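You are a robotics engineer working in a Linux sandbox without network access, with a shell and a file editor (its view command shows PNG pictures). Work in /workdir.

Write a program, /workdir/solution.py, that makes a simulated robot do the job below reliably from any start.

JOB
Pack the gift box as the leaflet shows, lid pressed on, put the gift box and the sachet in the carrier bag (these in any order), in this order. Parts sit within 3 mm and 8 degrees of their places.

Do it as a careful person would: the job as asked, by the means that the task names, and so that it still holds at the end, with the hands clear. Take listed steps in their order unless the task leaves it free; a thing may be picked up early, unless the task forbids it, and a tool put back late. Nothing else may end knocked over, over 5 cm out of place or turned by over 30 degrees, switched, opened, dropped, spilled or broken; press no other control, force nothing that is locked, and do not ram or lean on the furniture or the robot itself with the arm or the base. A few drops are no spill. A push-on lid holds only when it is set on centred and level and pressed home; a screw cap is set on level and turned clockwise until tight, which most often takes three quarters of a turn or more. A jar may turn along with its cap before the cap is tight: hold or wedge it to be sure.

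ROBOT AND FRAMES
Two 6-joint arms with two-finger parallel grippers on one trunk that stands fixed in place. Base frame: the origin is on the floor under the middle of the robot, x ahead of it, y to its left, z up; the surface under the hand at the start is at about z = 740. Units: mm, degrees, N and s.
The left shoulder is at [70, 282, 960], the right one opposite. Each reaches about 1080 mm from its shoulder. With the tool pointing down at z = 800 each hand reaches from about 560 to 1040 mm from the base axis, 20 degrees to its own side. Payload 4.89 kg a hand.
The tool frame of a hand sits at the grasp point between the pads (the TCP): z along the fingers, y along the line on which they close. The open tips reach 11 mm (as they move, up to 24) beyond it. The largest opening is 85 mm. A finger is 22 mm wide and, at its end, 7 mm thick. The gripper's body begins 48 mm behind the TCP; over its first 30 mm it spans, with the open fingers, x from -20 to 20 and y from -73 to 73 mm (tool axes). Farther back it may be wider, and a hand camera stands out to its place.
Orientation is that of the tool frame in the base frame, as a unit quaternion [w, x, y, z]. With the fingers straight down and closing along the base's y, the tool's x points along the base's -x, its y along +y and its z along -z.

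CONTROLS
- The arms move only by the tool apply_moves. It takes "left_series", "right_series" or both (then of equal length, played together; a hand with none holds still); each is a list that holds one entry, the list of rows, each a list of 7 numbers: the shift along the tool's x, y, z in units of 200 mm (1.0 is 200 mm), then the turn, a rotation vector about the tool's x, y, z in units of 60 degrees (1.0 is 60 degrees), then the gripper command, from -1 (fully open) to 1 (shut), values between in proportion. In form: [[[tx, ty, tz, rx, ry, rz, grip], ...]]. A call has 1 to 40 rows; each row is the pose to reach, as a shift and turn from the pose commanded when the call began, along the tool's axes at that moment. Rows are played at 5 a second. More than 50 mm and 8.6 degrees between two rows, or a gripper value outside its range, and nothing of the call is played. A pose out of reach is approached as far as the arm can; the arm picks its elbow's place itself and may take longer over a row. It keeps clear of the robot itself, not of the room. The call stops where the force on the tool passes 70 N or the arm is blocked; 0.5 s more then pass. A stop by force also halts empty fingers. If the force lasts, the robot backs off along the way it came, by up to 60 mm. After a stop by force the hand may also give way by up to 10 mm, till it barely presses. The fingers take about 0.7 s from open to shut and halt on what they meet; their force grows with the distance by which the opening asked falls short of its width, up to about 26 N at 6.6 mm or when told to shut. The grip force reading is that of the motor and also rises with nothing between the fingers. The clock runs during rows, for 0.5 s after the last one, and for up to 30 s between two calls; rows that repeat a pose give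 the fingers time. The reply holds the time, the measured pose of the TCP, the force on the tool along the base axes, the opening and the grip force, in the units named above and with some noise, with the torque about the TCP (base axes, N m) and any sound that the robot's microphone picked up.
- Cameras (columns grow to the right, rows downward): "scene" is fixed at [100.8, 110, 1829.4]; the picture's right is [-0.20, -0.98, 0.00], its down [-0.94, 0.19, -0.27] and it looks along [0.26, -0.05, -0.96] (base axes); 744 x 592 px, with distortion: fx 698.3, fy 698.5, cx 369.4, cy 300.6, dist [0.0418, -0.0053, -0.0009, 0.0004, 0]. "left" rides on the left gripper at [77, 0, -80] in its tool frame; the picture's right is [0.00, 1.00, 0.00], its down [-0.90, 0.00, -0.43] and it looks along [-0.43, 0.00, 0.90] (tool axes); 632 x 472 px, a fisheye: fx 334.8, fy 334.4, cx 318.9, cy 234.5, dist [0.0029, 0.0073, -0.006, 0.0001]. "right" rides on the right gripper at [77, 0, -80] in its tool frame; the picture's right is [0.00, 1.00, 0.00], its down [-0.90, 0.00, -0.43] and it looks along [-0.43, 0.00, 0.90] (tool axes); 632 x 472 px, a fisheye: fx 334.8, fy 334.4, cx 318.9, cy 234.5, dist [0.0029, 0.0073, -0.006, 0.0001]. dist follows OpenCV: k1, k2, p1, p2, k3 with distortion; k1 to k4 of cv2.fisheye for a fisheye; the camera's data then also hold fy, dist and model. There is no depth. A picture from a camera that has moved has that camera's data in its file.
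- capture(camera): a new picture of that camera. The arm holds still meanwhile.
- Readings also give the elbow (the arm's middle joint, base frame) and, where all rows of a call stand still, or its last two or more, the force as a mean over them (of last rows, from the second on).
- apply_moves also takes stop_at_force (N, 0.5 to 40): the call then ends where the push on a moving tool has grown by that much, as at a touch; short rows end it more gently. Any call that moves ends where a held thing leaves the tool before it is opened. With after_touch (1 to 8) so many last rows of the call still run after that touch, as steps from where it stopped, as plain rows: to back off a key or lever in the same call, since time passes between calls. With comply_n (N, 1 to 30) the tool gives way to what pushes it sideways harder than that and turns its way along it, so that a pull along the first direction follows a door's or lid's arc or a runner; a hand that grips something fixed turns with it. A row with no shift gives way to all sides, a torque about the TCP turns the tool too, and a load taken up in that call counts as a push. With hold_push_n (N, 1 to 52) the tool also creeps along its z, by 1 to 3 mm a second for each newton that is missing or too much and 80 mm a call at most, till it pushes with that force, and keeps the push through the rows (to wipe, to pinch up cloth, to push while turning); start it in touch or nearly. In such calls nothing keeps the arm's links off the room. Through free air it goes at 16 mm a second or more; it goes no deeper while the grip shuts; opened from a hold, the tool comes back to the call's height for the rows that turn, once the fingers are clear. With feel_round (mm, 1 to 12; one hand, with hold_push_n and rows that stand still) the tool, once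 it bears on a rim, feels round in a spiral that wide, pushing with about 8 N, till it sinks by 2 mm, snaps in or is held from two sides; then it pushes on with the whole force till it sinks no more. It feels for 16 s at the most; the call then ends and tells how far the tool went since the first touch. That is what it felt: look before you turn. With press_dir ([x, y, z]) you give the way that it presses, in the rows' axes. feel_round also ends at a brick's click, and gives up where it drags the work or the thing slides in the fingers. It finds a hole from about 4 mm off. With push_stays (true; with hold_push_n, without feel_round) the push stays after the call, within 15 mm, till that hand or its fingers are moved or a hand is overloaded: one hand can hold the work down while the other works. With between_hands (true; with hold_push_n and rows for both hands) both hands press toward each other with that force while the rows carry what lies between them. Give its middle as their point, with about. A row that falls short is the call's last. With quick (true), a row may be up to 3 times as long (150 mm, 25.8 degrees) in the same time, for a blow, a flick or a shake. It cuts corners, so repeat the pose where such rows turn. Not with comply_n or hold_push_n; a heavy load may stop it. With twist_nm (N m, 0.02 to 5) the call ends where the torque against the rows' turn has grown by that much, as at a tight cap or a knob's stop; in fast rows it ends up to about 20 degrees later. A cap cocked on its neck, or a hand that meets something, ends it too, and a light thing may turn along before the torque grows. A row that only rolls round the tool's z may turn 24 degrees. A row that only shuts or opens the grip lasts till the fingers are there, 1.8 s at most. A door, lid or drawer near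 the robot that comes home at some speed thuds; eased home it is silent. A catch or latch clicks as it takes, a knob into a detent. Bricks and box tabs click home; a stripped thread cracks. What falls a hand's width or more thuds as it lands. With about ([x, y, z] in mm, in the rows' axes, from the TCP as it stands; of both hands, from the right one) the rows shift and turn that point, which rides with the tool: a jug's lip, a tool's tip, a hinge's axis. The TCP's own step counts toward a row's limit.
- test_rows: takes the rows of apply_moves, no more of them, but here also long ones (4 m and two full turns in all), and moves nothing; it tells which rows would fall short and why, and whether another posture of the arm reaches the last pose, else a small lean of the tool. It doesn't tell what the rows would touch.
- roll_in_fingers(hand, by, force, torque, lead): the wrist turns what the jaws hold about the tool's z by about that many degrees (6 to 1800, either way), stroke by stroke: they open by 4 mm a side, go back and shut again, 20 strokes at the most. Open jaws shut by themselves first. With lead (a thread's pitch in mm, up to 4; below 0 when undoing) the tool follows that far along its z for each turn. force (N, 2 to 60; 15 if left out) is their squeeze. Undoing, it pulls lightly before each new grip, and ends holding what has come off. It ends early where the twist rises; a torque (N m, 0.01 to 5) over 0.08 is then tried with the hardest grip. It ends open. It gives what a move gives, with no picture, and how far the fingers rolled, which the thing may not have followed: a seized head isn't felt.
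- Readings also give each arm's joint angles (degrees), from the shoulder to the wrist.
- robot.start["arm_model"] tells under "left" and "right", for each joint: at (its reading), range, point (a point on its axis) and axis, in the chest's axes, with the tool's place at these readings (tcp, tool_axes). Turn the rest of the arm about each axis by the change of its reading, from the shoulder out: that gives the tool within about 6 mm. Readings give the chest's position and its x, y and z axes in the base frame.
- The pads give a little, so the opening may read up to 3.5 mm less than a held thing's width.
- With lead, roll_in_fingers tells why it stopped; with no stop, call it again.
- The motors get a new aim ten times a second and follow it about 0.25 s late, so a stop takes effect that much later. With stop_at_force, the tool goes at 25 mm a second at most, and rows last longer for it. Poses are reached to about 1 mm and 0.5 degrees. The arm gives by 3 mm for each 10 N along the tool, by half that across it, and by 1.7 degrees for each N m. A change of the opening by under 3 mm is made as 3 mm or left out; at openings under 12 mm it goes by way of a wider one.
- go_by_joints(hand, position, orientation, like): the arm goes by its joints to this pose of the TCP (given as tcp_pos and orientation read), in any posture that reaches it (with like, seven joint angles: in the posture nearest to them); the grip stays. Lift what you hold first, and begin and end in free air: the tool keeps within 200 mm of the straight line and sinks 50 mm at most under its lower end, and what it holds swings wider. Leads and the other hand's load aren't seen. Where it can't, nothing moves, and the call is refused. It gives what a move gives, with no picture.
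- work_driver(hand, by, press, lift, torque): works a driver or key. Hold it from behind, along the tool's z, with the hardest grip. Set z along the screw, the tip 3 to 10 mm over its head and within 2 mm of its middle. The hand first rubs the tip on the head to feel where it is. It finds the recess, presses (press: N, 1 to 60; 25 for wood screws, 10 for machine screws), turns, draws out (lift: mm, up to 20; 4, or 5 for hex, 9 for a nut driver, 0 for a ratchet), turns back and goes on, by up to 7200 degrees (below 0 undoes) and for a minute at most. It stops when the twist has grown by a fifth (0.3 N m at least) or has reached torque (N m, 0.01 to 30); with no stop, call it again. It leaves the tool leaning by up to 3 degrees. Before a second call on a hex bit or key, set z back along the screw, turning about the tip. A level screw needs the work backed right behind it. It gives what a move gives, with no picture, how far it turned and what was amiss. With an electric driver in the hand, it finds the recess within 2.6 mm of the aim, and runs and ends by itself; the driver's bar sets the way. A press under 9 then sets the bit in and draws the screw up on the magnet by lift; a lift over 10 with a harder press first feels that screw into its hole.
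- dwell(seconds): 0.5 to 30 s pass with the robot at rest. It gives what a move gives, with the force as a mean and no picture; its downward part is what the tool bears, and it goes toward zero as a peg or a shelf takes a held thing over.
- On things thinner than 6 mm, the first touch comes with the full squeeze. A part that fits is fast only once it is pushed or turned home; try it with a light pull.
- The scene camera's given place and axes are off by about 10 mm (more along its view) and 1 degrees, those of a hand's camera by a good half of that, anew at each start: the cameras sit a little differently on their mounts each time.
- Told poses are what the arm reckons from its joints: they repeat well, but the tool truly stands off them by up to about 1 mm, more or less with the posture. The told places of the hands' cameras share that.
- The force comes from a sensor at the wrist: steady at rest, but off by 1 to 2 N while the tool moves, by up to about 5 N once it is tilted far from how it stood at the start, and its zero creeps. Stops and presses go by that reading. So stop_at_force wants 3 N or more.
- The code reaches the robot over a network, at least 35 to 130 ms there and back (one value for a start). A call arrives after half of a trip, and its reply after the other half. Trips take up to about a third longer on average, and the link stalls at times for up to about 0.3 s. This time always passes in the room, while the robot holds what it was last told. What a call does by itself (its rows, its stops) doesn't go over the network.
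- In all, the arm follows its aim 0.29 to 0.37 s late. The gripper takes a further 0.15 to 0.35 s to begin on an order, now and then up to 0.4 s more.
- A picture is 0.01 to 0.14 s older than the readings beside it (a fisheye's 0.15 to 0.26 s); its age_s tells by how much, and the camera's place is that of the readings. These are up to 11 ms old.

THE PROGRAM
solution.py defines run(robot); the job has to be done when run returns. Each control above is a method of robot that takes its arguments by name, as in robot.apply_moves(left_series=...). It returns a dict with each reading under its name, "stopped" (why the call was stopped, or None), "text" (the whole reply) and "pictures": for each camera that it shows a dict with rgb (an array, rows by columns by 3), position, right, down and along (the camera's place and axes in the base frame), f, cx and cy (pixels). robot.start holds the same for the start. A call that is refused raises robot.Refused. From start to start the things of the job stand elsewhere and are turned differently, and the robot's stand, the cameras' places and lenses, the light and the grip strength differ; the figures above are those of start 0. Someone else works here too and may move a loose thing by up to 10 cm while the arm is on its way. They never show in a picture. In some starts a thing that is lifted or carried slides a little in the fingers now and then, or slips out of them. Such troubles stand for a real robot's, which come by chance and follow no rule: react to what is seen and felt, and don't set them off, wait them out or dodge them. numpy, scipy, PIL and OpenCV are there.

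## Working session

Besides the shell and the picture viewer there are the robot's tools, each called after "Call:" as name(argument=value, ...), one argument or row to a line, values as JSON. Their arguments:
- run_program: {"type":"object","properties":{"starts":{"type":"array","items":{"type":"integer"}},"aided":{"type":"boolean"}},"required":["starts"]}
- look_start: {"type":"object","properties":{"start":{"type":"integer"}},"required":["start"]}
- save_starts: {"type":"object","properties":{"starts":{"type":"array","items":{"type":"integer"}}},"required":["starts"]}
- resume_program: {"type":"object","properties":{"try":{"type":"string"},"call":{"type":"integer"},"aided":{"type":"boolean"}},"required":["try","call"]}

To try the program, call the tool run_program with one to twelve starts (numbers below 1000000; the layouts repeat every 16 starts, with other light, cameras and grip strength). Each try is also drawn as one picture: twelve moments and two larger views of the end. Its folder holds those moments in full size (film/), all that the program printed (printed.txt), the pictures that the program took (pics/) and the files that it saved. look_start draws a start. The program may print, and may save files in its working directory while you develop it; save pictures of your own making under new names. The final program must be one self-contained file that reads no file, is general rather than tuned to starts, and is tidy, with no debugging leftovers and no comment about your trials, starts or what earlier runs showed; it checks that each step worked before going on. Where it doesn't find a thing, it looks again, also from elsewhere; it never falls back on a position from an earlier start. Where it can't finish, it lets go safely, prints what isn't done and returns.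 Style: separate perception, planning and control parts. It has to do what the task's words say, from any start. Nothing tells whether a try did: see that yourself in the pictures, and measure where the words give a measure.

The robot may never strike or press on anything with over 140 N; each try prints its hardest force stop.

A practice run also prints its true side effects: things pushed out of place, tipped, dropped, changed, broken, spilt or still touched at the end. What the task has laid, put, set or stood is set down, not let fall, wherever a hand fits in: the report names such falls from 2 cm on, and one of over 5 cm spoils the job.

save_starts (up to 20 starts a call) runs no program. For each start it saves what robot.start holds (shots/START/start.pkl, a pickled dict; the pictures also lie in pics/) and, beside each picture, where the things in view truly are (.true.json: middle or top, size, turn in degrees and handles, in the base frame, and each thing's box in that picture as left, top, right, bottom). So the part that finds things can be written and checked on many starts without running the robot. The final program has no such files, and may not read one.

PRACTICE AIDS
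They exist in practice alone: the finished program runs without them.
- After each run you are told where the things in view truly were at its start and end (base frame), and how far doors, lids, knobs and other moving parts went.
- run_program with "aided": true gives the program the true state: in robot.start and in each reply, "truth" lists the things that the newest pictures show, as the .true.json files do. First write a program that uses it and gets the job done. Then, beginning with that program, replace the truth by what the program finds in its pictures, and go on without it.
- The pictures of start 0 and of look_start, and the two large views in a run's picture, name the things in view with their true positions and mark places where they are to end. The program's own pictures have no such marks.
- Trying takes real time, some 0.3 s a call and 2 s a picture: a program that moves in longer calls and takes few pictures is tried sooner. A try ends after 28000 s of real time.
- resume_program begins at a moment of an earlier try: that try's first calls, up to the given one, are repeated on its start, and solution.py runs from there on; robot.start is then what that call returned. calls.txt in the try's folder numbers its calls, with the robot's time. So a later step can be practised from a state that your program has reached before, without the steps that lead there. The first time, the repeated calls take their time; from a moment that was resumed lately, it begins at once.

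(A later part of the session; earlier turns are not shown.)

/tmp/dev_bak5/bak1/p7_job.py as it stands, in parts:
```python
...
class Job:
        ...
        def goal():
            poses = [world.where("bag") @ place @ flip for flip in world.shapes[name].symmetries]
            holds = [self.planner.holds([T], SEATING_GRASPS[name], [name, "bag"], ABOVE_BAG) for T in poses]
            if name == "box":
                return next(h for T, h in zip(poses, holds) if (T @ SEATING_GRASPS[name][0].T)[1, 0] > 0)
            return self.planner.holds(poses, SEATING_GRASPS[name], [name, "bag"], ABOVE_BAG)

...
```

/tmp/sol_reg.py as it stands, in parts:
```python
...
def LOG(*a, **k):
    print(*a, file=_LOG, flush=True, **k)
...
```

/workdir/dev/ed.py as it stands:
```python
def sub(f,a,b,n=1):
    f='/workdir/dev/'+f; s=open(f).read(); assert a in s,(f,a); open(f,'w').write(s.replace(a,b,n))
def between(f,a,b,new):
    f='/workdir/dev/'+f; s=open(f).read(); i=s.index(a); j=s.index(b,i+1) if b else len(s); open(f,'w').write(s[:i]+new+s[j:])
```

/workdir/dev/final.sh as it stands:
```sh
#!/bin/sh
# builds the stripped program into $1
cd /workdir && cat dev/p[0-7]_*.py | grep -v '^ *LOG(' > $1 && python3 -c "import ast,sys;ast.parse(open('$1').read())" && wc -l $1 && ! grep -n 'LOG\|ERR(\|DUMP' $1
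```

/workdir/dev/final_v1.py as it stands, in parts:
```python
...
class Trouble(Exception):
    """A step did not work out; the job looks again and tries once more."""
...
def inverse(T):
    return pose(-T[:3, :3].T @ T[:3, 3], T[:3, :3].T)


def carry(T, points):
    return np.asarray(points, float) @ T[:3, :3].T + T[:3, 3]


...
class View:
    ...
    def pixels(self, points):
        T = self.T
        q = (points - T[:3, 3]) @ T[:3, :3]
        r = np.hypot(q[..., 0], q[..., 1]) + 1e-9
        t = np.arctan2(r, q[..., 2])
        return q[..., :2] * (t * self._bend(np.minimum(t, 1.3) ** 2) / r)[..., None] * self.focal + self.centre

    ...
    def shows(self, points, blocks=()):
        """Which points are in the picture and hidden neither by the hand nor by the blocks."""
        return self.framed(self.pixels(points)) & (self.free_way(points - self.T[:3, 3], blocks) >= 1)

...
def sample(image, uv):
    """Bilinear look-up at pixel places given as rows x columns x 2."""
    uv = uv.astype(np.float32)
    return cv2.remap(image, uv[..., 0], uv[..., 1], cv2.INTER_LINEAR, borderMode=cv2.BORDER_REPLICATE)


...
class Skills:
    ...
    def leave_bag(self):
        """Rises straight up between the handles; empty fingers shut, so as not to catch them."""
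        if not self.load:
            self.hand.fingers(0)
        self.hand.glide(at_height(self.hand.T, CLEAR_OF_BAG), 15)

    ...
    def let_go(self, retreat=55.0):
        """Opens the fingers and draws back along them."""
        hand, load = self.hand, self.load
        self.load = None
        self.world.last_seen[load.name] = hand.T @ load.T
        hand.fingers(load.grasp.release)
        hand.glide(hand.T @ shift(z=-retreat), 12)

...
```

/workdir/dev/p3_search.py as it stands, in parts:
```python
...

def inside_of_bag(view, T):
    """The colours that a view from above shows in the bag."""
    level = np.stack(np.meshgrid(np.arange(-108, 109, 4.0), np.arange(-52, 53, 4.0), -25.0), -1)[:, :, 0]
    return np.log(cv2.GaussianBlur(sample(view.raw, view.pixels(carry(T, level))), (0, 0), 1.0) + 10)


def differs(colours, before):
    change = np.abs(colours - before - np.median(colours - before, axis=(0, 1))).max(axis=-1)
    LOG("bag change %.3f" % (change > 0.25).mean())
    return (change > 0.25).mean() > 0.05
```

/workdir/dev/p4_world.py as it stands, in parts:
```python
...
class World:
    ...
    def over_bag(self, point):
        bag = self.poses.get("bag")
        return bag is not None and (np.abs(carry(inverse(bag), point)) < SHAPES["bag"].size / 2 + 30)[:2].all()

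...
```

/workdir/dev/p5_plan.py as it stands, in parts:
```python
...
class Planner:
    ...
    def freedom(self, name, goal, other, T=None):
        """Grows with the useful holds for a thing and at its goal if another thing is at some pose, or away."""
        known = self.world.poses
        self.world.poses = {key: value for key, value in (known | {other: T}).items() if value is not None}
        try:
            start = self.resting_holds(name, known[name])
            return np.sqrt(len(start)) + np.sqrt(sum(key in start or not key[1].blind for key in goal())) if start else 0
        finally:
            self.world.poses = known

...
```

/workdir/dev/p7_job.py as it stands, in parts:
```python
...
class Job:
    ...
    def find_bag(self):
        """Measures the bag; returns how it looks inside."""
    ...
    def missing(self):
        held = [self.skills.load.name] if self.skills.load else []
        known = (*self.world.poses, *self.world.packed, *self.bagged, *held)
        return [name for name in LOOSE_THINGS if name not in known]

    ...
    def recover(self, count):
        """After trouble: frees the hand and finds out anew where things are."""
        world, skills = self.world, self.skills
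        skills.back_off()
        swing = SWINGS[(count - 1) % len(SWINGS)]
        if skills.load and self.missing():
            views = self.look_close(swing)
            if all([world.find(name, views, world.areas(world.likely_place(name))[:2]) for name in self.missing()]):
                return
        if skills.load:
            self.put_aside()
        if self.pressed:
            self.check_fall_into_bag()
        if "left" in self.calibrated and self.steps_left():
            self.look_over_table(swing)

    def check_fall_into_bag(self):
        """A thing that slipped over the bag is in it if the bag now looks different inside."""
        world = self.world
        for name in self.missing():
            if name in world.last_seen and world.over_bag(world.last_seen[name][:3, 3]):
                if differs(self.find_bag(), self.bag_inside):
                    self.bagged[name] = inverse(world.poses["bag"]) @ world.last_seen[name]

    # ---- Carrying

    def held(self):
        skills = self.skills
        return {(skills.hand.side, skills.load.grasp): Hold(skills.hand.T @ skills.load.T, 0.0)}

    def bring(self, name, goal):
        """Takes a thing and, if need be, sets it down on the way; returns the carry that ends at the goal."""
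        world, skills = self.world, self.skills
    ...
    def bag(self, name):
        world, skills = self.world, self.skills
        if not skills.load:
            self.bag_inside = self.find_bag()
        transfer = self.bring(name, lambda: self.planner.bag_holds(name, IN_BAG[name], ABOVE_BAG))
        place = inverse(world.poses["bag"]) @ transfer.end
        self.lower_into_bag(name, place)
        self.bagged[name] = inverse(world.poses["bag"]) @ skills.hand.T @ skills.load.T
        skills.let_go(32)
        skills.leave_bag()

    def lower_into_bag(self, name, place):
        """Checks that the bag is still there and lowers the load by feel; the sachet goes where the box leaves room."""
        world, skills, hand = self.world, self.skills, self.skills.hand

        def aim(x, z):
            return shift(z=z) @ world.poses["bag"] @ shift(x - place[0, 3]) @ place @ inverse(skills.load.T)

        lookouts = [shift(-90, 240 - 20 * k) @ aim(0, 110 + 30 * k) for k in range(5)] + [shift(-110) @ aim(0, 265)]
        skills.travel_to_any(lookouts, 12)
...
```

```bash
cd /workdir; mkdir -p dev/bak8 && cp dev/p[0-7]_*.py dev/bak8/; python3 - <<'EOF'
exec(open('/workdir/dev/ed.py').read())
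between('p3_search.py','def inside_of_bag',None,'''def inside_of_bag(view, T):
    """The colours that a view from above shows in the bag, and where the hand leaves them in sight."""
    level = carry(T, np.stack(np.meshgrid(np.arange(-108, 109, 4.0), np.arange(-52, 53, 4.0), -25.0), -1)[:, :, 0])
    colours = np.log(cv2.GaussianBlur(sample(view.raw, view.pixels(level)), (0, 0), 1.0) + 10)
    return colours, ndimage.minimum_filter(view.shows(level), 5)


def differs(inside, before):
    """Whether the inside of the bag has changed by more than the exposure or a slight shift explains."""
    seen = inside[1] & before[1]
    colours = inside[0] - np.median((inside[0] - before[0])[seen], axis=0)
    low, high = (extreme(before[0], (3, 3, 1)) for extreme in (ndimage.minimum_filter, ndimage.maximum_filter))
    change = np.maximum(low - colours, colours - high).max(axis=-1)[seen]
    LOG("bag change %.3f" % (change > 0.3).mean(), "seen %.2f" % seen.mean())
    return (change > 0.3).mean() > 0.03
''')
sub('p5_plan.py','''            return np.sqrt(len(start)) + np.sqrt(sum(key in start or not key[1].blind for key in goal())) if start else 0
''','''            useful = [key for key in goal() if key in start or not key[1].blind] if start else []
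            return np.sqrt(len(start)) + np.sqrt(len(useful))
''')
between('p7_job.py','    def check_fall_into_bag','    # ---- Carrying','')
sub('p7_job.py','self.check_fall_into_bag()','self.look_into_bag()')
between('p7_job.py','''        place = inverse(world.poses["bag"]) @ transfer.end
''','    def lower_into_bag','''        self.lower_into_bag(name, inverse(world.poses["bag"]) @ transfer.end)
        skills.let_go(32)
        skills.leave_bag()
        self.look_into_bag()
        if name not in self.bagged:
            raise Trouble(f"the {name} is not seen in the bag")

    def look_into_bag(self):
        """A thing that left the hand over the bag is in it if the bag now looks different inside."""
        world = self.world
        for name in self.missing():
            if name in world.last_seen and world.over_bag(world.last_seen[name][:3, 3]):
                place = inverse(world.poses["bag"]) @ world.last_seen[name]
                if differs(self.find_bag(), self.bag_inside):
                    self.bagged[name] = place

''')
EOF
tail -c 200 dev/p3_search.py | cat -A | tail -3; head -5 dev/p4_world.py; sh dev/final.sh /tmp/f.py; diff dev/final_v1.py /tmp/f.py; sh dev/build.sh
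```

```text
    change = np.maximum(low - colours, colours - high).max(axis=-1)[seen]$
    LOG("bag change %.3f" % (change > 0.3).mean(), "seen %.2f" % seen.mean())$
    return (change > 0.3).mean() > 0.03$


# ---- What is known of the table ------------------------------------------------------

MAT_TOP = TABLE_TOP + 6
2404 /tmp/f.py
957,959c957,960
<     """The colours that a view from above shows in the bag."""
<     level = np.stack(np.meshgrid(np.arange(-108, 109, 4.0), np.arange(-52, 53, 4.0), -25.0), -1)[:, :, 0]
<     return np.log(cv2.GaussianBlur(sample(view.raw, view.pixels(carry(T, level))), (0, 0), 1.0) + 10)
---
>     """The colours that a view from above shows in the bag, and where the hand leaves them in sight."""
>     level = carry(T, np.stack(np.meshgrid(np.arange(-108, 109, 4.0), np.arange(-52, 53, 4.0), -25.0), -1)[:, :, 0])
>     colours = np.log(cv2.GaussianBlur(sample(view.raw, view.pixels(level)), (0, 0), 1.0) + 10)
>     return colours, ndimage.minimum_filter(view.shows(level), 5)
962,964c963,969
< def differs(colours, before):
<     change = np.abs(colours - before - np.median(colours - before, axis=(0, 1))).max(axis=-1)
<     return (change > 0.25).mean() > 0.05
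---
> def differs(inside, before):
>     """Whether the inside of the bag has changed by more than the exposure or a slight shift explains."""
>     seen = inside[1] & before[1]
>     colours = inside[0] - np.median((inside[0] - before[0])[seen], axis=0)
>     low, high = (extreme(before[0], (3, 3, 1)) for extreme in (ndimage.minimum_filter, ndimage.maximum_filter))
>     change = np.maximum(low - colours, colours - high).max(axis=-1)[seen]
>     return (change > 0.3).mean() > 0.03
1565c1570,1571
<             return np.sqrt(len(start)) + np.sqrt(sum(key in start or not key[1].blind for key in goal())) if start else 0
---
>             useful = [key for key in goal() if key in start or not key[1].blind] if start else []
>             return np.sqrt(len(start)) + np.sqrt(len(useful))
2202c2208
<             self.check_fall_into_bag()
---
>             self.look_into_bag()
2206,2213d2211
<     def check_fall_into_bag(self):
<         """A thing that slipped over the bag is in it if the bag now looks different inside."""
<         world = self.world
<         for name in self.missing():
<             if name in world.last_seen and world.over_bag(world.last_seen[name][:3, 3]):
<                 if differs(self.find_bag(), self.bag_inside):
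<                     self.bagged[name] = inverse(world.poses["bag"]) @ world.last_seen[name]
< 
2359,2361c2357
<         place = inverse(world.poses["bag"]) @ transfer.end
<         self.lower_into_bag(name, place)
<         self.bagged[name] = inverse(world.poses["bag"]) @ skills.hand.T @ skills.load.T
---
>         self.lower_into_bag(name, inverse(world.poses["bag"]) @ transfer.end)
2363a2360,2371
>         self.look_into_bag()
>         if name not in self.bagged:
>             raise Trouble(f"the {name} is not seen in the bag")
> 
>     def look_into_bag(self):
>         """A thing that left the hand over the bag is in it if the bag now looks different inside."""
>         world = self.world
>         for name in self.missing():
>             if name in world.last_seen and world.over_bag(world.last_seen[name][:3, 3]):
>                 place = inverse(world.poses["bag"]) @ world.last_seen[name]
>                 if differs(self.find_bag(), self.bag_inside):
>                     self.bagged[name] = place
2473 solution.py
```

Call:
run_program(
  starts=[312,313,314,315,316,317,318,319,320,321,322,323],
  aided=true,
)

```text
start 312: the program ran to its end; ended at 841 s after 470 calls; force stops 0; side effects: none; picture: runs/037_start312/film.png
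truly, at the start (base frame, mm): gift box middle [547.0, 95.0, 755.0], turned 94.0 degrees; black box insert middle [464.0, 61.0, 758.0], turned 90.0 degrees; mini face cream pot middle [399.0, 307.0, 766.0], turned 40.0 degrees; mini clay mask pot middle [311.0, 336.0, 764.0], turned -170.0 degrees; mini night cream pot middle [551.0, 413.0, 763.0], turned -132.0 degrees; pink guest soap middle [580.0, 334.0, 766.0], turned -168.0 degrees; small thank-you tag middle [448.0, 189.0, 766.0], turned -88.0 degrees; gold box lid middle [374.0, 41.0, 767.0], turned -88.0 degrees; carrier bag middle [481.0, -272.0, 802.0]; sachet middle [578.0, 273.0, 794.0], turned -177.0 degrees; lip balm leaflet middle [689.0, 125.0, 1480.0], turned -90.0 degrees
truly, at the end (base frame, mm): gold box lid middle [482.0, -293.0, 770.0], turned -90.0 degrees; carrier bag middle [483.0, -271.0, 802.0]; sachet middle [484.0, -175.0, 788.0], turned 180.0 degrees; red tape gun middle [490.0, 777.0, 769.0], turned 10.0 degrees
Trying to pack the face cream: what the hand held has slipped out.
The job is done.

start 313: the program ran to its end; ended at 1004 s after 528 calls; force stops 0; side effects: none; picture: runs/037_start313/film.png
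truly, at the start (base frame, mm): gift box middle [400.0, 122.0, 755.0], turned -178.0 degrees; black box insert middle [357.0, -16.0, 758.0], turned -95.0 degrees; mini face cream pot middle [389.0, 284.0, 766.0], turned -162.0 degrees; mini clay mask pot middle [259.0, 146.0, 766.0], turned 116.0 degrees; mini night cream pot middle [512.0, 357.0, 760.0], turned -75.0 degrees; pink guest soap middle [201.0, 301.0, 748.0], turned 85.0 degrees; small thank-you tag middle [350.0, 208.0, 766.0], turned -91.0 degrees; gold box lid middle [248.0, -1.0, 767.0], turned -91.0 degrees; carrier bag middle [381.0, -272.0, 802.0]; sachet middle [414.0, 383.0, 794.0], turned -33.0 degrees; lip balm leaflet middle [589.0, 125.0, 1480.0], turned -90.0 degrees
truly, at the end (base frame, mm): gift box middle [383.0, -291.0, 749.0], turned 90.0 degrees; gold box lid middle [383.0, -291.0, 770.0], turned -89.0 degrees; carrier bag middle [384.0, -272.0, 802.0]; sachet middle [384.0, -177.0, 788.0], turned 1.0 degrees; red tape gun middle [390.0, 777.0, 769.0], turned 10.0 degrees
Trying to pack the soap: what the hand held has slipped out.
Trying to put the box into the bag: what the hand held has slipped out.
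The job is done.

start 314: the program ran to its end; ended at 929 s after 518 calls; force stops 0; side effects: none; picture: runs/037_start314/film.png
truly, at the start (base frame, mm): gift box middle [571.0, -15.0, 755.0], turned -90.0 degrees; black box insert middle [450.0, 19.0, 758.0], turned 95.0 degrees; mini face cream pot middle [535.0, 150.0, 766.0], turned 97.0 degrees; mini clay mask pot middle [633.0, 228.0, 757.0], turned -93.0 degrees; mini night cream pot middle [528.0, 377.0, 763.0], turned -163.0 degrees; pink guest soap middle [488.0, 275.0, 766.0], turned 168.0 degrees; small thank-you tag middle [455.0, 156.0, 766.0], turned -91.0 degrees; gold box lid middle [374.0, 13.0, 767.0], turned -91.0 degrees; carrier bag middle [481.0, -322.0, 802.0]; sachet middle [365.0, 388.0, 787.0], turned 178.0 degrees; lip balm leaflet middle [689.0, 75.0, 1480.0], turned -90.0 degrees
truly, at the end (base frame, mm): gift box middle [482.0, -340.0, 749.0], turned -90.0 degrees; gold box lid middle [482.0, -340.0, 770.0], turned -90.0 degrees; carrier bag middle [483.0, -321.0, 802.0]; sachet middle [483.0, -226.0, 788.0], turned 0.0 degrees; red tape gun middle [490.0, 727.0, 769.0], turned 10.0 degrees
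truly, parts that move: white carton right bottom flap turns from 90 (shut) to 0 (open) degrees: -0 at the start, -0 to -0 on the way, -0 at the end
Trying to pack the night cream: the night cream is not where it was.
Trying to put the sachet into the bag: what the hand held has slipped out.
The job is done.

start 315: the program ran to its end; ended at 2879 s after 1325 calls; force stops 0; side effects: none; picture: runs/037_start315/film.png
truly, at the start (base frame, mm): gift box middle [454.0, -8.0, 755.0], turned -83.0 degrees; black box insert middle [361.0, -32.0, 758.0], turned -90.0 degrees; mini face cream pot middle [345.0, 283.0, 766.0], turned 138.0 degrees; mini clay mask pot middle [235.0, 330.0, 763.0], turned 0.0 degrees; mini night cream pot middle [533.0, 301.0, 757.0], turned -99.0 degrees; pink guest soap middle [218.0, 114.0, 760.0], turned -71.0 degrees; small thank-you tag middle [356.0, 113.0, 766.0], turned -90.0 degrees; gold box lid middle [231.0, -47.0, 766.0], turned 77.0 degrees; carrier bag middle [381.0, -372.0, 802.0]; sachet middle [460.0, 203.0, 794.0], turned 83.0 degrees; gift box leaflet middle [619.0, -104.0, 873.0], turned -90.0 degrees
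truly, at the end (base frame, mm): gift box middle [459.0, -89.0, 755.0], turned -86.0 degrees; black box insert middle [460.0, -89.0, 762.0], turned -86.0 degrees; mini face cream pot middle [454.0, -22.0, 770.0], turned 174.0 degrees; mini clay mask pot middle [457.0, -65.0, 770.0], turned -7.0 degrees; mini night cream pot middle [461.0, -106.0, 770.0], turned -78.0 degrees; pink guest soap middle [464.0, -142.0, 770.0], turned -85.0 degrees; small thank-you tag middle [465.0, -165.0, 770.0], turned -175.0 degrees; gold box lid middle [270.0, -33.0, 767.0], turned 45.0 degrees; carrier bag middle [381.0, -372.0, 802.0]; sachet middle [460.0, 203.0, 794.0], turned 83.0 degrees
truly, parts that move: white carton right bottom flap turns from 90 (shut) to 0 (open) degrees: -0 at the start, -0 to -0 on the way, -0 at the end; white carton right wall turns from 90 (shut) to 0 (open) degrees: 2 at the start, 2 to 2 on the way, 2 at the end; white carton back bottom flap turns from 90 (shut) to 0 (open) degrees: 0 at the start, 0 to 0 on the way, 0 at the end; white carton back wall turns from 90 (shut) to 0 (open) degrees: 178 at the start, 178 to 178 on the way, 178 at the end; white carton right top flap turns from 90 (shut) to 0 (open) degrees: -0 at the start, -0 to -0 on the way, -0 at the end
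Trying to pack the insert: the insert does not go into its place.
Trying to pack the insert: the insert does not go into its place.
Trying to pack the lid: the lid does not go into its place.
Trying to pack the lid: the lid does not go into its place.
Trying to pack the lid: the lid does not go into its place.
Trying to pack the lid: the lid does not go into its place.
Trying to pack the lid: the lid does not go into its place.
Trying to pack the lid: the lid does not go into its place.
Trying to pack the lid: the lid does not go into its place.
Trying to pack the lid: the lid does not go into its place.
Trying to pack the lid: the lid does not go into its place.
Trying to pack the lid: the lid does not go into its place.
Trying to pack the lid: the lid does not go into its place.
Trying to pack the lid: the lid does not go into its place.
Not done: pack the lid, press the lid on, put the box into the bag, put the sachet into the bag

start 316: the program ran to its end; ended at 693 s after 372 calls; force stops 0; side effects: none; picture: runs/037_start316/film.png
truly, at the start (base frame, mm): gift box middle [527.0, -85.0, 755.0], turned -92.0 degrees; black box insert middle [447.0, -82.0, 758.0], turned -92.0 degrees; mini face cream pot middle [319.0, 153.0, 763.0], turned 125.0 degrees; mini clay mask pot middle [514.0, 90.0, 766.0], turned 118.0 degrees; mini night cream pot middle [316.0, 93.0, 763.0], turned 169.0 degrees; pink guest soap middle [472.0, 288.0, 760.0], turned 137.0 degrees; small thank-you tag middle [448.0, 63.0, 766.0], turned -92.0 degrees; gold box lid middle [344.0, -75.0, 767.0], turned -92.0 degrees; carrier bag middle [481.0, -422.0, 802.0]; sachet middle [373.0, 261.0, 794.0], turned 98.0 degrees
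truly, at the end (base frame, mm): gift box middle [483.0, -441.0, 749.0], turned -89.0 degrees; black box insert middle [483.0, -440.0, 756.0], turned -89.0 degrees; mini face cream pot middle [482.0, -374.0, 764.0], turned 175.0 degrees; mini clay mask pot middle [483.0, -416.0, 764.0], turned 121.0 degrees; mini night cream pot middle [483.0, -458.0, 764.0], turned -178.0 degrees; pink guest soap middle [483.0, -493.0, 764.0], turned 91.0 degrees; gold box lid middle [483.0, -441.0, 770.0], turned -89.0 degrees; carrier bag middle [482.0, -422.0, 802.0]; sachet middle [481.0, -325.0, 788.0], turned 0.0 degrees; red tape gun middle [490.0, 627.0, 769.0], turned 10.0 degrees
truly, parts that move: white carton right bottom flap turns from 90 (shut) to 0 (open) degrees: -0 at the start, -0 to -0 on the way, -0 at the end; white carton back bottom flap turns from 90 (shut) to 0 (open) degrees: 0 at the start, 0 to 0 on the way, 0 at the end; white carton right wall turns from 90 (shut) to 0 (open) degrees: 2 at the start, 2 to 2 on the way, 2 at the end; white carton back wall turns from 90 (shut) to 0 (open) degrees: 178 at the start, 178 to 178 on the way, 178 at the end
The job is done.

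start 317: the program ran to its end; ended at 1274 s after 691 calls; force stops 0; side effects: gs bag was pushed out of place; picture: runs/037_start317/film.png
truly, at the start (base frame, mm): gift box middle [491.0, -32.0, 755.0], turned -90.0 degrees; black box insert middle [411.0, -32.0, 758.0], turned -90.0 degrees; mini face cream pot middle [270.0, 132.0, 763.0], turned -169.0 degrees; mini clay mask pot middle [417.0, 225.0, 766.0], turned 1.0 degrees; mini night cream pot middle [298.0, 308.0, 766.0], turned -118.0 degrees; pink guest soap middle [458.0, 337.0, 760.0], turned 57.0 degrees; small thank-you tag middle [406.0, 113.0, 766.0], turned -90.0 degrees; gold box lid middle [309.0, -85.0, 767.0], turned -85.0 degrees; carrier bag middle [431.0, -372.0, 802.0]; sachet middle [545.0, 255.0, 794.0], turned -88.0 degrees; lip balm leaflet middle [639.0, 25.0, 1480.0], turned -90.0 degrees
truly, at the end (base frame, mm): carrier bag middle [372.0, 82.0, 825.0]; sachet middle [545.0, 255.0, 794.0], turned -88.0 degrees; red tape gun middle [440.0, 677.0, 769.0], turned 10.0 degrees
truly, parts that move: white carton right bottom flap turns from 90 (shut) to 0 (open) degrees: -0 at the start, -0 to -0 on the way, -0 at the end; white carton back bottom flap turns from 90 (shut) to 0 (open) degrees: 0 at the start, 0 to 0 on the way, 0 at the end; white carton right wall turns from 90 (shut) to 0 (open) degrees: 2 at the start, 2 to 2 on the way, 2 at the end; white carton back wall turns from 90 (shut) to 0 (open) degrees: 178 at the start, 178 to 178 on the way, 178 at the end
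Trying to put the box into the bag: the bag is not in view.
Trying to put the box into the bag: the bag is not in view.
Trying to put the box into the bag: there is no way to slide the box clear.
Trying to put the box into the bag: the bag is not in view.
Trying to put the box into the bag: there is no way to slide the box clear.
Trying to put the box into the bag: the bag is not in view.
Trying to put the box into the bag: there is no way to slide the box clear.
Trying to put the box into the bag: need at least one array to concatenate.
Trying to put the box into the bag: need at least one array to concatenate.
Trying to put the box into the bag: need at least one array to concatenate.
Trying to put the box into the bag: need at least one array to concatenate.
Trying to put the box into the bag: need at least one array to concatenate.
Not done: put the box into the bag, put the sachet into the bag

start 318: the program ran to its end; ended at 714 s after 397 calls; force stops 0; side effects: none; picture: runs/037_start318/film.png
truly, at the start (base frame, mm): gift box middle [591.0, -43.0, 755.0], turned -88.0 degrees; black box insert middle [511.0, -45.0, 758.0], turned -88.0 degrees; mini face cream pot middle [477.0, 194.0, 766.0], turned -74.0 degrees; mini clay mask pot middle [439.0, 72.0, 766.0], turned -83.0 degrees; mini night cream pot middle [620.0, 118.0, 766.0], turned -6.0 degrees; pink guest soap middle [357.0, 112.0, 748.0], turned 125.0 degrees; small thank-you tag middle [502.0, 99.0, 766.0], turned -88.0 degrees; gold box lid middle [402.0, -93.0, 767.0], turned -76.0 degrees; carrier bag middle [531.0, -372.0, 802.0]; sachet middle [559.0, 289.0, 794.0], turned 156.0 degrees; lip balm leaflet middle [739.0, 25.0, 1480.0], turned -90.0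 degrees
truly, at the end (base frame, mm): gift box middle [532.0, -391.0, 749.0], turned -90.0 degrees; black box insert middle [532.0, -391.0, 756.0], turned -90.0 degrees; mini face cream pot middle [531.0, -325.0, 764.0], turned -75.0 degrees; mini clay mask pot middle [532.0, -367.0, 764.0], turned -75.0 degrees; mini night cream pot middle [532.0, -409.0, 764.0], turned 4.0 degrees; pink guest soap middle [532.0, -445.0, 764.0], turned 90.0 degrees; small thank-you tag middle [533.0, -468.0, 764.0], turned -180.0 degrees; gold box lid middle [532.0, -391.0, 770.0], turned -90.0 degrees; carrier bag middle [533.0, -373.0, 802.0]; sachet middle [533.0, -279.0, 788.0], turned -179.0 degrees; red tape gun middle [540.0, 677.0, 769.0], turned 10.0 degrees
truly, parts that move: white carton right bottom flap turns from 90 (shut) to 0 (open) degrees: -0 at the start, -0 to -0 on the way, -0 at the end; white carton back bottom flap turns from 90 (shut) to 0 (open) degrees: 0 at the start, 0 to 0 on the way, 0 at the end
The job is done.

start 319: the program ran to its end; ended at 849 s after 453 calls; force stops 0; side effects: none; picture: runs/037_start319/film.png
truly, at the start (base frame, mm): gift box middle [541.0, 68.0, 755.0], turned -90.0 degrees; black box insert middle [461.0, 68.0, 758.0], turned -90.0 degrees; mini face cream pot middle [526.0, 220.0, 766.0], turned 112.0 degrees; mini clay mask pot middle [554.0, 428.0, 764.0], turned 28.0 degrees; mini night cream pot middle [325.0, 304.0, 764.0], turned 101.0 degrees; pink guest soap middle [473.0, 373.0, 766.0], turned -167.0 degrees; small thank-you tag middle [456.0, 213.0, 766.0], turned -90.0 degrees; gold box lid middle [378.0, 68.0, 767.0], turned -90.0 degrees; carrier bag middle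 [481.0, -272.0, 802.0]; sachet middle [564.0, 298.0, 794.0], turned -100.0 degrees; lip balm leaflet middle [689.0, 125.0, 1480.0], turned -90.0 degrees
truly, at the end (base frame, mm): gold box lid middle [482.0, -291.0, 770.0], turned -90.0 degrees; carrier bag middle [483.0, -273.0, 802.0]; sachet middle [485.0, -178.0, 788.0], turned 180.0 degrees; red tape gun middle [490.0, 777.0, 769.0], turned 10.0 degrees
Trying to pack the night cream: the night cream is not where it was.
The job is done.

start 320: the program ran to its end; ended at 867 s after 464 calls; force stops 0; side effects: none; picture: runs/037_start320/film.png
truly, at the start (base frame, mm): gift box middle [488.0, 34.0, 755.0], turned -88.0 degrees; black box insert middle [408.0, 32.0, 758.0], turned -88.0 degrees; mini face cream pot middle [375.0, 288.0, 766.0], turned 140.0 degrees; mini clay mask pot middle [402.0, 352.0, 766.0], turned -93.0 degrees; mini night cream pot middle [313.0, 206.0, 766.0], turned 148.0 degrees; pink guest soap middle [529.0, 174.0, 766.0], turned -165.0 degrees; small thank-you tag middle [398.0, 176.0, 766.0], turned -88.0 degrees; gold box lid middle [297.0, -2.0, 767.0], turned -78.0 degrees; carrier bag middle [431.0, -322.0, 802.0]; sachet middle [616.0, 324.0, 752.0], turned -113.0 degrees; lip balm leaflet middle [639.0, 75.0, 1480.0], turned -90.0 degrees
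truly, at the end (base frame, mm): gold box lid middle [433.0, -340.0, 770.0], turned -90.0 degrees; carrier bag middle [434.0, -323.0, 802.0]; sachet middle [435.0, -227.0, 788.0], turned 179.0 degrees; red tape gun middle [440.0, 727.0, 769.0], turned 10.0 degrees
truly, parts that move: white carton right bottom flap turns from 90 (shut) to 0 (open) degrees: -0 at the start, -0 to -0 on the way, -0 at the end
Trying to pack the insert: the insert is not where it was.
The job is done.

start 321: the program ran to its end; ended at 864 s after 479 calls; force stops 0; side effects: none; picture: runs/037_start321/film.png
truly, at the start (base frame, mm): gift box middle [532.0, 3.0, 755.0], turned -89.0 degrees; black box insert middle [461.0, -62.0, 758.0], turned 90.0 degrees; mini face cream pot middle [367.0, 268.0, 766.0], turned 140.0 degrees; mini clay mask pot middle [325.0, 169.0, 766.0], turned 8.0 degrees; mini night cream pot middle [554.0, 165.0, 766.0], turned 36.0 degrees; pink guest soap middle [391.0, 84.0, 766.0], turned -153.0 degrees; small thank-you tag middle [445.0, 146.0, 766.0], turned -89.0 degrees; gold box lid middle [349.0, -65.0, 767.0], turned 82.0 degrees; carrier bag middle [481.0, -372.0, 802.0]; sachet middle [657.0, 295.0, 752.0], turned -105.0 degrees; lip balm leaflet middle [689.0, 25.0, 1480.0], turned -90.0 degrees; travel set leaflet middle [794.0, 25.0, 1480.0], turned -90.0 degrees
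truly, at the end (base frame, mm): gold box lid middle [483.0, -391.0, 770.0], turned 90.0 degrees; carrier bag middle [484.0, -371.0, 802.0]; sachet middle [483.0, -275.0, 788.0], turned -179.0 degrees; red tape gun middle [490.0, 677.0, 769.0], turned 10.0 degrees
truly, parts that move: white carton right bottom flap turns from 90 (shut) to 0 (open) degrees: -0 at the start, -0 to -0 on the way, -0 at the end; white carton back bottom flap turns from 90 (shut) to 0 (open) degrees: 0 at the start, 0 to 0 on the way, 0 at the end; white carton right wall turns from 90 (shut) to 0 (open) degrees: 2 at the start, 2 to 2 on the way, 2 at the end
Trying to put the sachet into the bag: what the hand held has slipped out.
The job is done.

start 322: the program ran to its end; ended at 969 s after 555 calls; force stops 0; side effects: none; picture: runs/037_start322/film.png
truly, at the start (base frame, mm): gift box middle [613.0, -43.0, 755.0], turned -96.0 degrees; black box insert middle [511.0, 18.0, 758.0], turned -90.0 degrees; mini face cream pot middle [588.0, 379.0, 764.0], turned -148.0 degrees; mini clay mask pot middle [368.0, 152.0, 763.0], turned 99.0 degrees; mini night cream pot middle [438.0, 256.0, 766.0], turned 146.0 degrees; pink guest soap middle [387.0, 279.0, 766.0], turned -155.0 degrees; small thank-you tag middle [506.0, 163.0, 766.0], turned -90.0 degrees; gold box lid middle [428.0, 18.0, 767.0], turned -90.0 degrees; carrier bag middle [531.0, -322.0, 802.0]; sachet middle [620.0, 245.0, 794.0], turned 61.0 degrees; lip balm leaflet middle [739.0, 75.0, 1480.0], turned -90.0 degrees; travel set leaflet middle [844.0, 75.0, 1480.0], turned -90.0 degrees
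truly, at the end (base frame, mm): gift box middle [532.0, -341.0, 749.0], turned -89.0 degrees; black box insert middle [531.0, -340.0, 756.0], turned -89.0 degrees; mini face cream pot middle [530.0, -274.0, 764.0], turned -127.0 degrees; mini clay mask pot middle [530.0, -316.0, 764.0], turned 109.0 degrees; mini night cream pot middle [531.0, -358.0, 764.0], turned -151.0 degrees; pink guest soap middle [532.0, -394.0, 764.0], turned -89.0 degrees; small thank-you tag middle [532.0, -417.0, 764.0], turned -179.0 degrees; gold box lid middle [532.0, -341.0, 770.0], turned -89.0 degrees; carrier bag middle [532.0, -323.0, 802.0]; sachet middle [532.0, -227.0, 788.0], turned 0.0 degrees; red tape gun middle [540.0, 727.0, 769.0], turned 10.0 degrees
Trying to pack the soap: what the hand held has slipped out.
Trying to pack the soap: the soap is not where it was.
Trying to pack the soap: the soap is not where it was.
Trying to put the sachet into the bag: what the hand held has slipped out.
The job is done.

start 323: the program ran to its end; ended at 663 s after 371 calls; force stops 0; side effects: none; picture: runs/037_start323/film.png
truly, at the start (base frame, mm): gift box middle [601.0, -104.0, 755.0], turned 83.0 degrees; black box insert middle [504.0, -123.0, 758.0], turned -92.0 degrees; mini face cream pot middle [388.0, 38.0, 766.0], turned 48.0 degrees; mini clay mask pot middle [530.0, 159.0, 766.0], turned 30.0 degrees; mini night cream pot middle [443.0, 99.0, 766.0], turned -102.0 degrees; pink guest soap middle [599.0, 65.0, 766.0], turned 64.0 degrees; small thank-you tag middle [503.0, 22.0, 766.0], turned -92.0 degrees; gold box lid middle [382.0, -151.0, 767.0], turned -102.0 degrees; carrier bag middle [531.0, -472.0, 802.0]; sachet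 middle [614.0, 175.0, 794.0], turned -86.0 degrees
truly, at the end (base frame, mm): gift box middle [533.0, -492.0, 749.0], turned 90.0 degrees; black box insert middle [533.0, -491.0, 756.0], turned -90.0 degrees; mini face cream pot middle [533.0, -425.0, 764.0], turned 58.0 degrees; mini clay mask pot middle [532.0, -467.0, 764.0], turned 53.0 degrees; mini night cream pot middle [533.0, -509.0, 764.0], turned -81.0 degrees; pink guest soap middle [533.0, -546.0, 764.0], turned 90.0 degrees; small thank-you tag middle [532.0, -569.0, 764.0], turned 180.0 degrees; gold box lid middle [533.0, -492.0, 770.0], turned -90.0 degrees; carrier bag middle [534.0, -472.0, 802.0]; sachet middle [534.0, -377.0, 788.0], turned -180.0 degrees; white carton right bottom flap middle [439.0, 808.0, 744.0], turned to -0.0 degrees (shut 90.0, open 0.0); white carton back bottom flap middle [435.0, 844.0, 751.0], turned to 0.0 degrees (shut 90.0, open 0.0); red tape gun middle [540.0, 577.0, 769.0], turned 10.0 degrees
truly, parts that move: white carton right bottom flap turns from 90 (shut) to 0 (open) degrees: -0 at the start, -0 to -0 on the way, -0 at the end; white carton back bottom flap turns from 90 (shut) to 0 (open) degrees: 0 at the start, 0 to 0 on the way, 0 at the end; white carton right wall turns from 90 (shut) to 0 (open) degrees: 2 at the start, 2 to 2 on the way, 2 at the end; white carton back wall turns from 90 (shut) to 0 (open) degrees: 178 at the start, 178 to 178 on the way, 178 at the end
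The job is done.
```

```bash
cd /workdir; grep -h "bag change" runs/037_*/log.txt | tr '\n' ';'; echo; grep -n "=====\|TROUBLE\|calibrated\|TRUTH bag\|bag refit\|bag prop" runs/037_start317/log.txt | cut -c1-220 | head -60
```

```text
bag change 0.246 seen 0.82;bag change 0.076 seen 0.82;bag change 0.289 seen 0.89;bag change 0.080 seen 0.89;bag change 0.270 seen 0.80;bag change 0.099 seen 0.78;bag change 0.212 seen 0.83;bag change 0.120 seen 0.83;bag change 0.313 seen 0.88;bag change 0.075 seen 0.89;bag change 0.284 seen 0.90;bag change 0.045 seen 0.90;bag change 0.302 seen 0.91;bag change 0.066 seen 0.91;bag change 0.340 seen 0.92;bag change 0.060 seen 0.90;bag change 0.279 seen 0.92;bag change 0.079 seen 0.92;bag change 0.289 seen 0.93;bag change 0.062 seen 0.93;
1:===== find the things 0 
30:calibrated left [-0.32  6.76 -5.64 -0.3   0.1  -0.7 ] [0.] [1.1  1.11 1.28] [array([0.3, 0.5, 0.2]), array([0.4, 0.1, 0.2])]
80:calibrated right [-4.97  3.98 -3.74  0.03  0.18  0.08] [0.] [1.34 1.27 1.37] [array([ 1. ,  0.3, -0.2]), array([ 1.1,  0.1, -0.6])]
89:bag refit 3 [np.float64(0.78), np.float64(0.75)] 512 col 0.86 moved [0.07 0.24 0.07] err [1.7 0.6 0.4] tilt 0.0
90:===== pack the insert 0 
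130:===== pack the face cream 0 
174:===== pack the clay mask 0 
215:===== pack the night cream 0 
288:===== pack the soap 0 
328:===== pack the tag 0 
366:===== pack the lid 0 
406:===== press the lid on 0 
416:===== put the box into the bag 0 
424:bag refit 3 [np.float64(0.77), np.float64(0.74)] 451 col 0.83 moved [ 0.12 -0.15  0.08] err [1.9 0.4 0.5] tilt 0.0
469:TRUTH bag [444.0, -389.0, 798.0] -> [447.0, -386.0, 797.0] None
484:bag refit 3 [np.float64(0.09), np.float64(0.09)] 456 col 0.50 moved [-4.04  2.02  0.02] err [ 31.8 -86.6 -82.5] tilt 0.0
494:TROUBLE the bag is not in view w359.pkl 
495:===== put the box into the bag 1 recover
576:===== put the box into the bag 1 
595:TROUBLE the bag is not in view w420.pkl 
596:===== put the box into the bag 2 recover
634:===== put the box into the bag 2 
651:bag refit 6 [np.float64(0.71), np.float64(0.62)] 119 col 1.01 moved [ 0.23  0.06 -0.01] err [ 77.   13.6 -20.4] tilt 1.9
654:TROUBLE there is no way to slide the box clear w458.pkl 
655:===== put the box into the bag 3 recover
672:===== put the box into the bag 3 
675:bag refit 1 [np.float64(0.12), np.float64(0.11)] 163 col 0.43 moved [-0.34 -0.23  1.87] err [ 77.7  14.4 -19.5] tilt 0.0
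685:TROUBLE the bag is not in view w490.pkl 
686:===== put the box into the bag 4 recover
733:===== put the box into the bag 4 
750:bag refit 6 [np.float64(0.68), np.float64(0.54)] 116 col 1.01 moved [0.13 0.1  0.08] err [ 77.6  17.1 -17.6] tilt 2.3
753:TROUBLE there is no way to slide the box clear w529.pkl 
754:===== put the box into the bag 5 recover
768:===== put the box into the bag 5 
771:bag refit 1 [np.float64(0.14), np.float64(0.16)] 158 col 0.47 moved [-7.54 -6.83 -0.91] err [ 70.   10.3 -18.5] tilt 0.0
781:TROUBLE the bag is not in view w558.pkl 
782:===== put the box into the bag 6 recover
806:===== put the box into the bag 6 
823:bag refit 6 [np.float64(0.63)] 102 col 1.01 moved [ 0.19 -0.51 -0.03] err [ 1.  78.  -7.3] tilt 2.0
826:TROUBLE there is no way to slide the box clear w596.pkl 
827:===== put the box into the bag 7 recover
842:===== put the box into the bag 7 
843:TROUBLE need at least one array to concatenate w615.pkl CRASH Traceback (most recent call last):
871:===== put the box into the bag 8 recover
886:===== put the box into the bag 8 
887:TROUBLE need at least one array to concatenate w634.pkl CRASH Traceback (most recent call last):
915:===== put the box into the bag 9 recover
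949:===== put the box into the bag 9 
950:TROUBLE need at least one array to concatenate w654.pkl CRASH Traceback (most recent call last):
978:===== put the box into the bag 10 recover
992:===== put the box into the bag 10 
993:TROUBLE need at least one array to concatenate w672.pkl CRASH Traceback (most recent call last):
1021:===== put the box into the bag 11 recover
1036:===== put the box into the bag 11 
1037:TROUBLE need at least one array to concatenate w689.pkl CRASH Traceback (most recent call last):
```

```bash
cd /workdir; grep -n "=====\|TROUBLE\|calibrated\|PECK" runs/037_start315/log.txt | cut -c1-200 | head -90
```

```text
1:===== find the things 0 
30:calibrated left [-0.5   0.83 10.54  0.08 -0.4   0.34] [0.] [1.22 1.23 1.32] [array([-0.4,  0. ,  0.4]), array([-0.1, -0.4, -0. ])]
82:calibrated right [ 3.54  7.46  4.87 -0.05 -0.05  0.09] [0.] [1.36 1.33 1.46] [array([-0.4,  0.1,  0.3]), array([-0.3, -0.2,  0. ])]
92:===== pack the insert 0 
128:insert PECK 0 0 short 13.6
130:insert PECK felt round [ 0.2  -0.96 13.34]
148:insert PECK 0 0 short 14.2
150:insert PECK felt round [ 0.46  0.31 13.48]
167:insert PECK -1.1 0 short 14.3
169:insert PECK felt round [ 0.36 -0.33 13.34]
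186:insert PECK 1.1 0 short 14.3
188:insert PECK felt round [ 1.14  1.19 13.35]
191:TROUBLE the insert does not go into its place w132.pkl 
192:===== pack the insert 1 recover
221:===== pack the insert 1 
257:insert PECK 0 0 short 6.6
259:insert PECK felt round [-0.3  -1.3   6.25]
276:insert PECK 0 0 short 14.2
278:insert PECK felt round [ 0.43 -0.8  13.34]
295:insert PECK -1.1 0 short 20.7
298:insert PECK felt round [-0.75 -2.06  6.86]
316:insert PECK 1.1 0 short 14.3
320:insert PECK felt round [ 3.37 -2.03  6.78]
323:TROUBLE the insert does not go into its place w204.pkl 
324:===== pack the insert 2 recover
353:===== pack the insert 2 
388:insert PECK 0 0 short 0.5
394:===== pack the face cream 0 
431:face cream PECK 0 0 short 2.0
437:===== pack the clay mask 0 
503:clay mask PECK 0 0 short 2.1
509:===== pack the night cream 0 
611:night cream PECK 0 0 short 1.7
617:===== pack the soap 0 
652:soap PECK 0 0 short 1.9
658:===== pack the tag 0 
692:tag PECK 0 0 short 6.0
698:===== pack the lid 0 
731:lid PECK 0 0 short 13.6
741:lid PECK felt round [-3.59  0.73  8.18]
756:lid PECK 0 0 short 11.1
759:lid PECK felt round [-1.34  0.63  5.2 ]
774:lid PECK -1.1 0 short 14.8
784:lid PECK felt round [-1.68  6.25 10.71]
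799:lid PECK 1.1 0 short 13.1
801:lid PECK felt round [-0.35  1.02 11.14]
803:TROUBLE the lid does not go into its place w503.pkl 
804:===== pack the lid 1 recover
825:===== pack the lid 1 
859:lid PECK 0 0 short 12.7
861:lid PECK felt round [ 1.62 -0.93 12.53]
876:lid PECK 0 0 short 14.7
878:lid PECK felt round [ 0.17 -0.85 14.1 ]
893:lid PECK -1.1 0 short 14.5
903:lid PECK felt round [-0.57 -2.76  6.78]
918:lid PECK 1.1 0 short 14.8
928:lid PECK felt round [-1.69 -5.5   6.95]
930:TROUBLE the lid does not go into its place w576.pkl 
931:===== pack the lid 2 recover
953:===== pack the lid 2 
986:lid PECK 0 0 short 13.4
996:lid PECK felt round [-4.21 -0.38  8.  ]
1012:lid PECK 0 0 short 22.9
1015:lid PECK felt round [-4.15 -0.05 11.96]
1030:lid PECK -1.1 0 short 13.7
1033:lid PECK felt round [-1.48  0.68  9.84]
1048:lid PECK 1.1 0 short 12.8
1058:lid PECK felt round [-5.48  0.06  6.07]
1060:TROUBLE the lid does not go into its place w648.pkl 
1061:===== pack the lid 3 recover
1086:===== pack the lid 3 
1120:lid PECK 0 0 short 13.0
1122:lid PECK felt round [ 0.39 -1.59 12.36]
1137:lid PECK 0 0 short 14.3
1140:lid PECK felt round [-5.43 -0.2   7.1 ]
1155:lid PECK -1.1 0 short 14.5
1158:lid PECK felt round [-2.51  0.05  6.96]
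1173:lid PECK 1.1 0 short 14.9
1182:lid PECK felt round [-1.18 -2.54 14.21]
1184:TROUBLE the lid does not go into its place w725.pkl 
1185:===== pack the lid 4 recover
1206:===== pack the lid 4 
1239:lid PECK 0 0 short 13.0
1245:lid PECK felt round [ 0.52 -0.74  8.27]
1260:lid PECK 0 0 short 12.2
1266:lid PECK felt round [-1.16 -0.13  4.62]
1281:lid PECK -1.1 0 short 13.7
1287:lid PECK felt round [4.4  2.42 9.93]
1302:lid PECK 1.1 0 short 13.6
1312:lid PECK felt round [ 4.71 -2.42  7.94]
```

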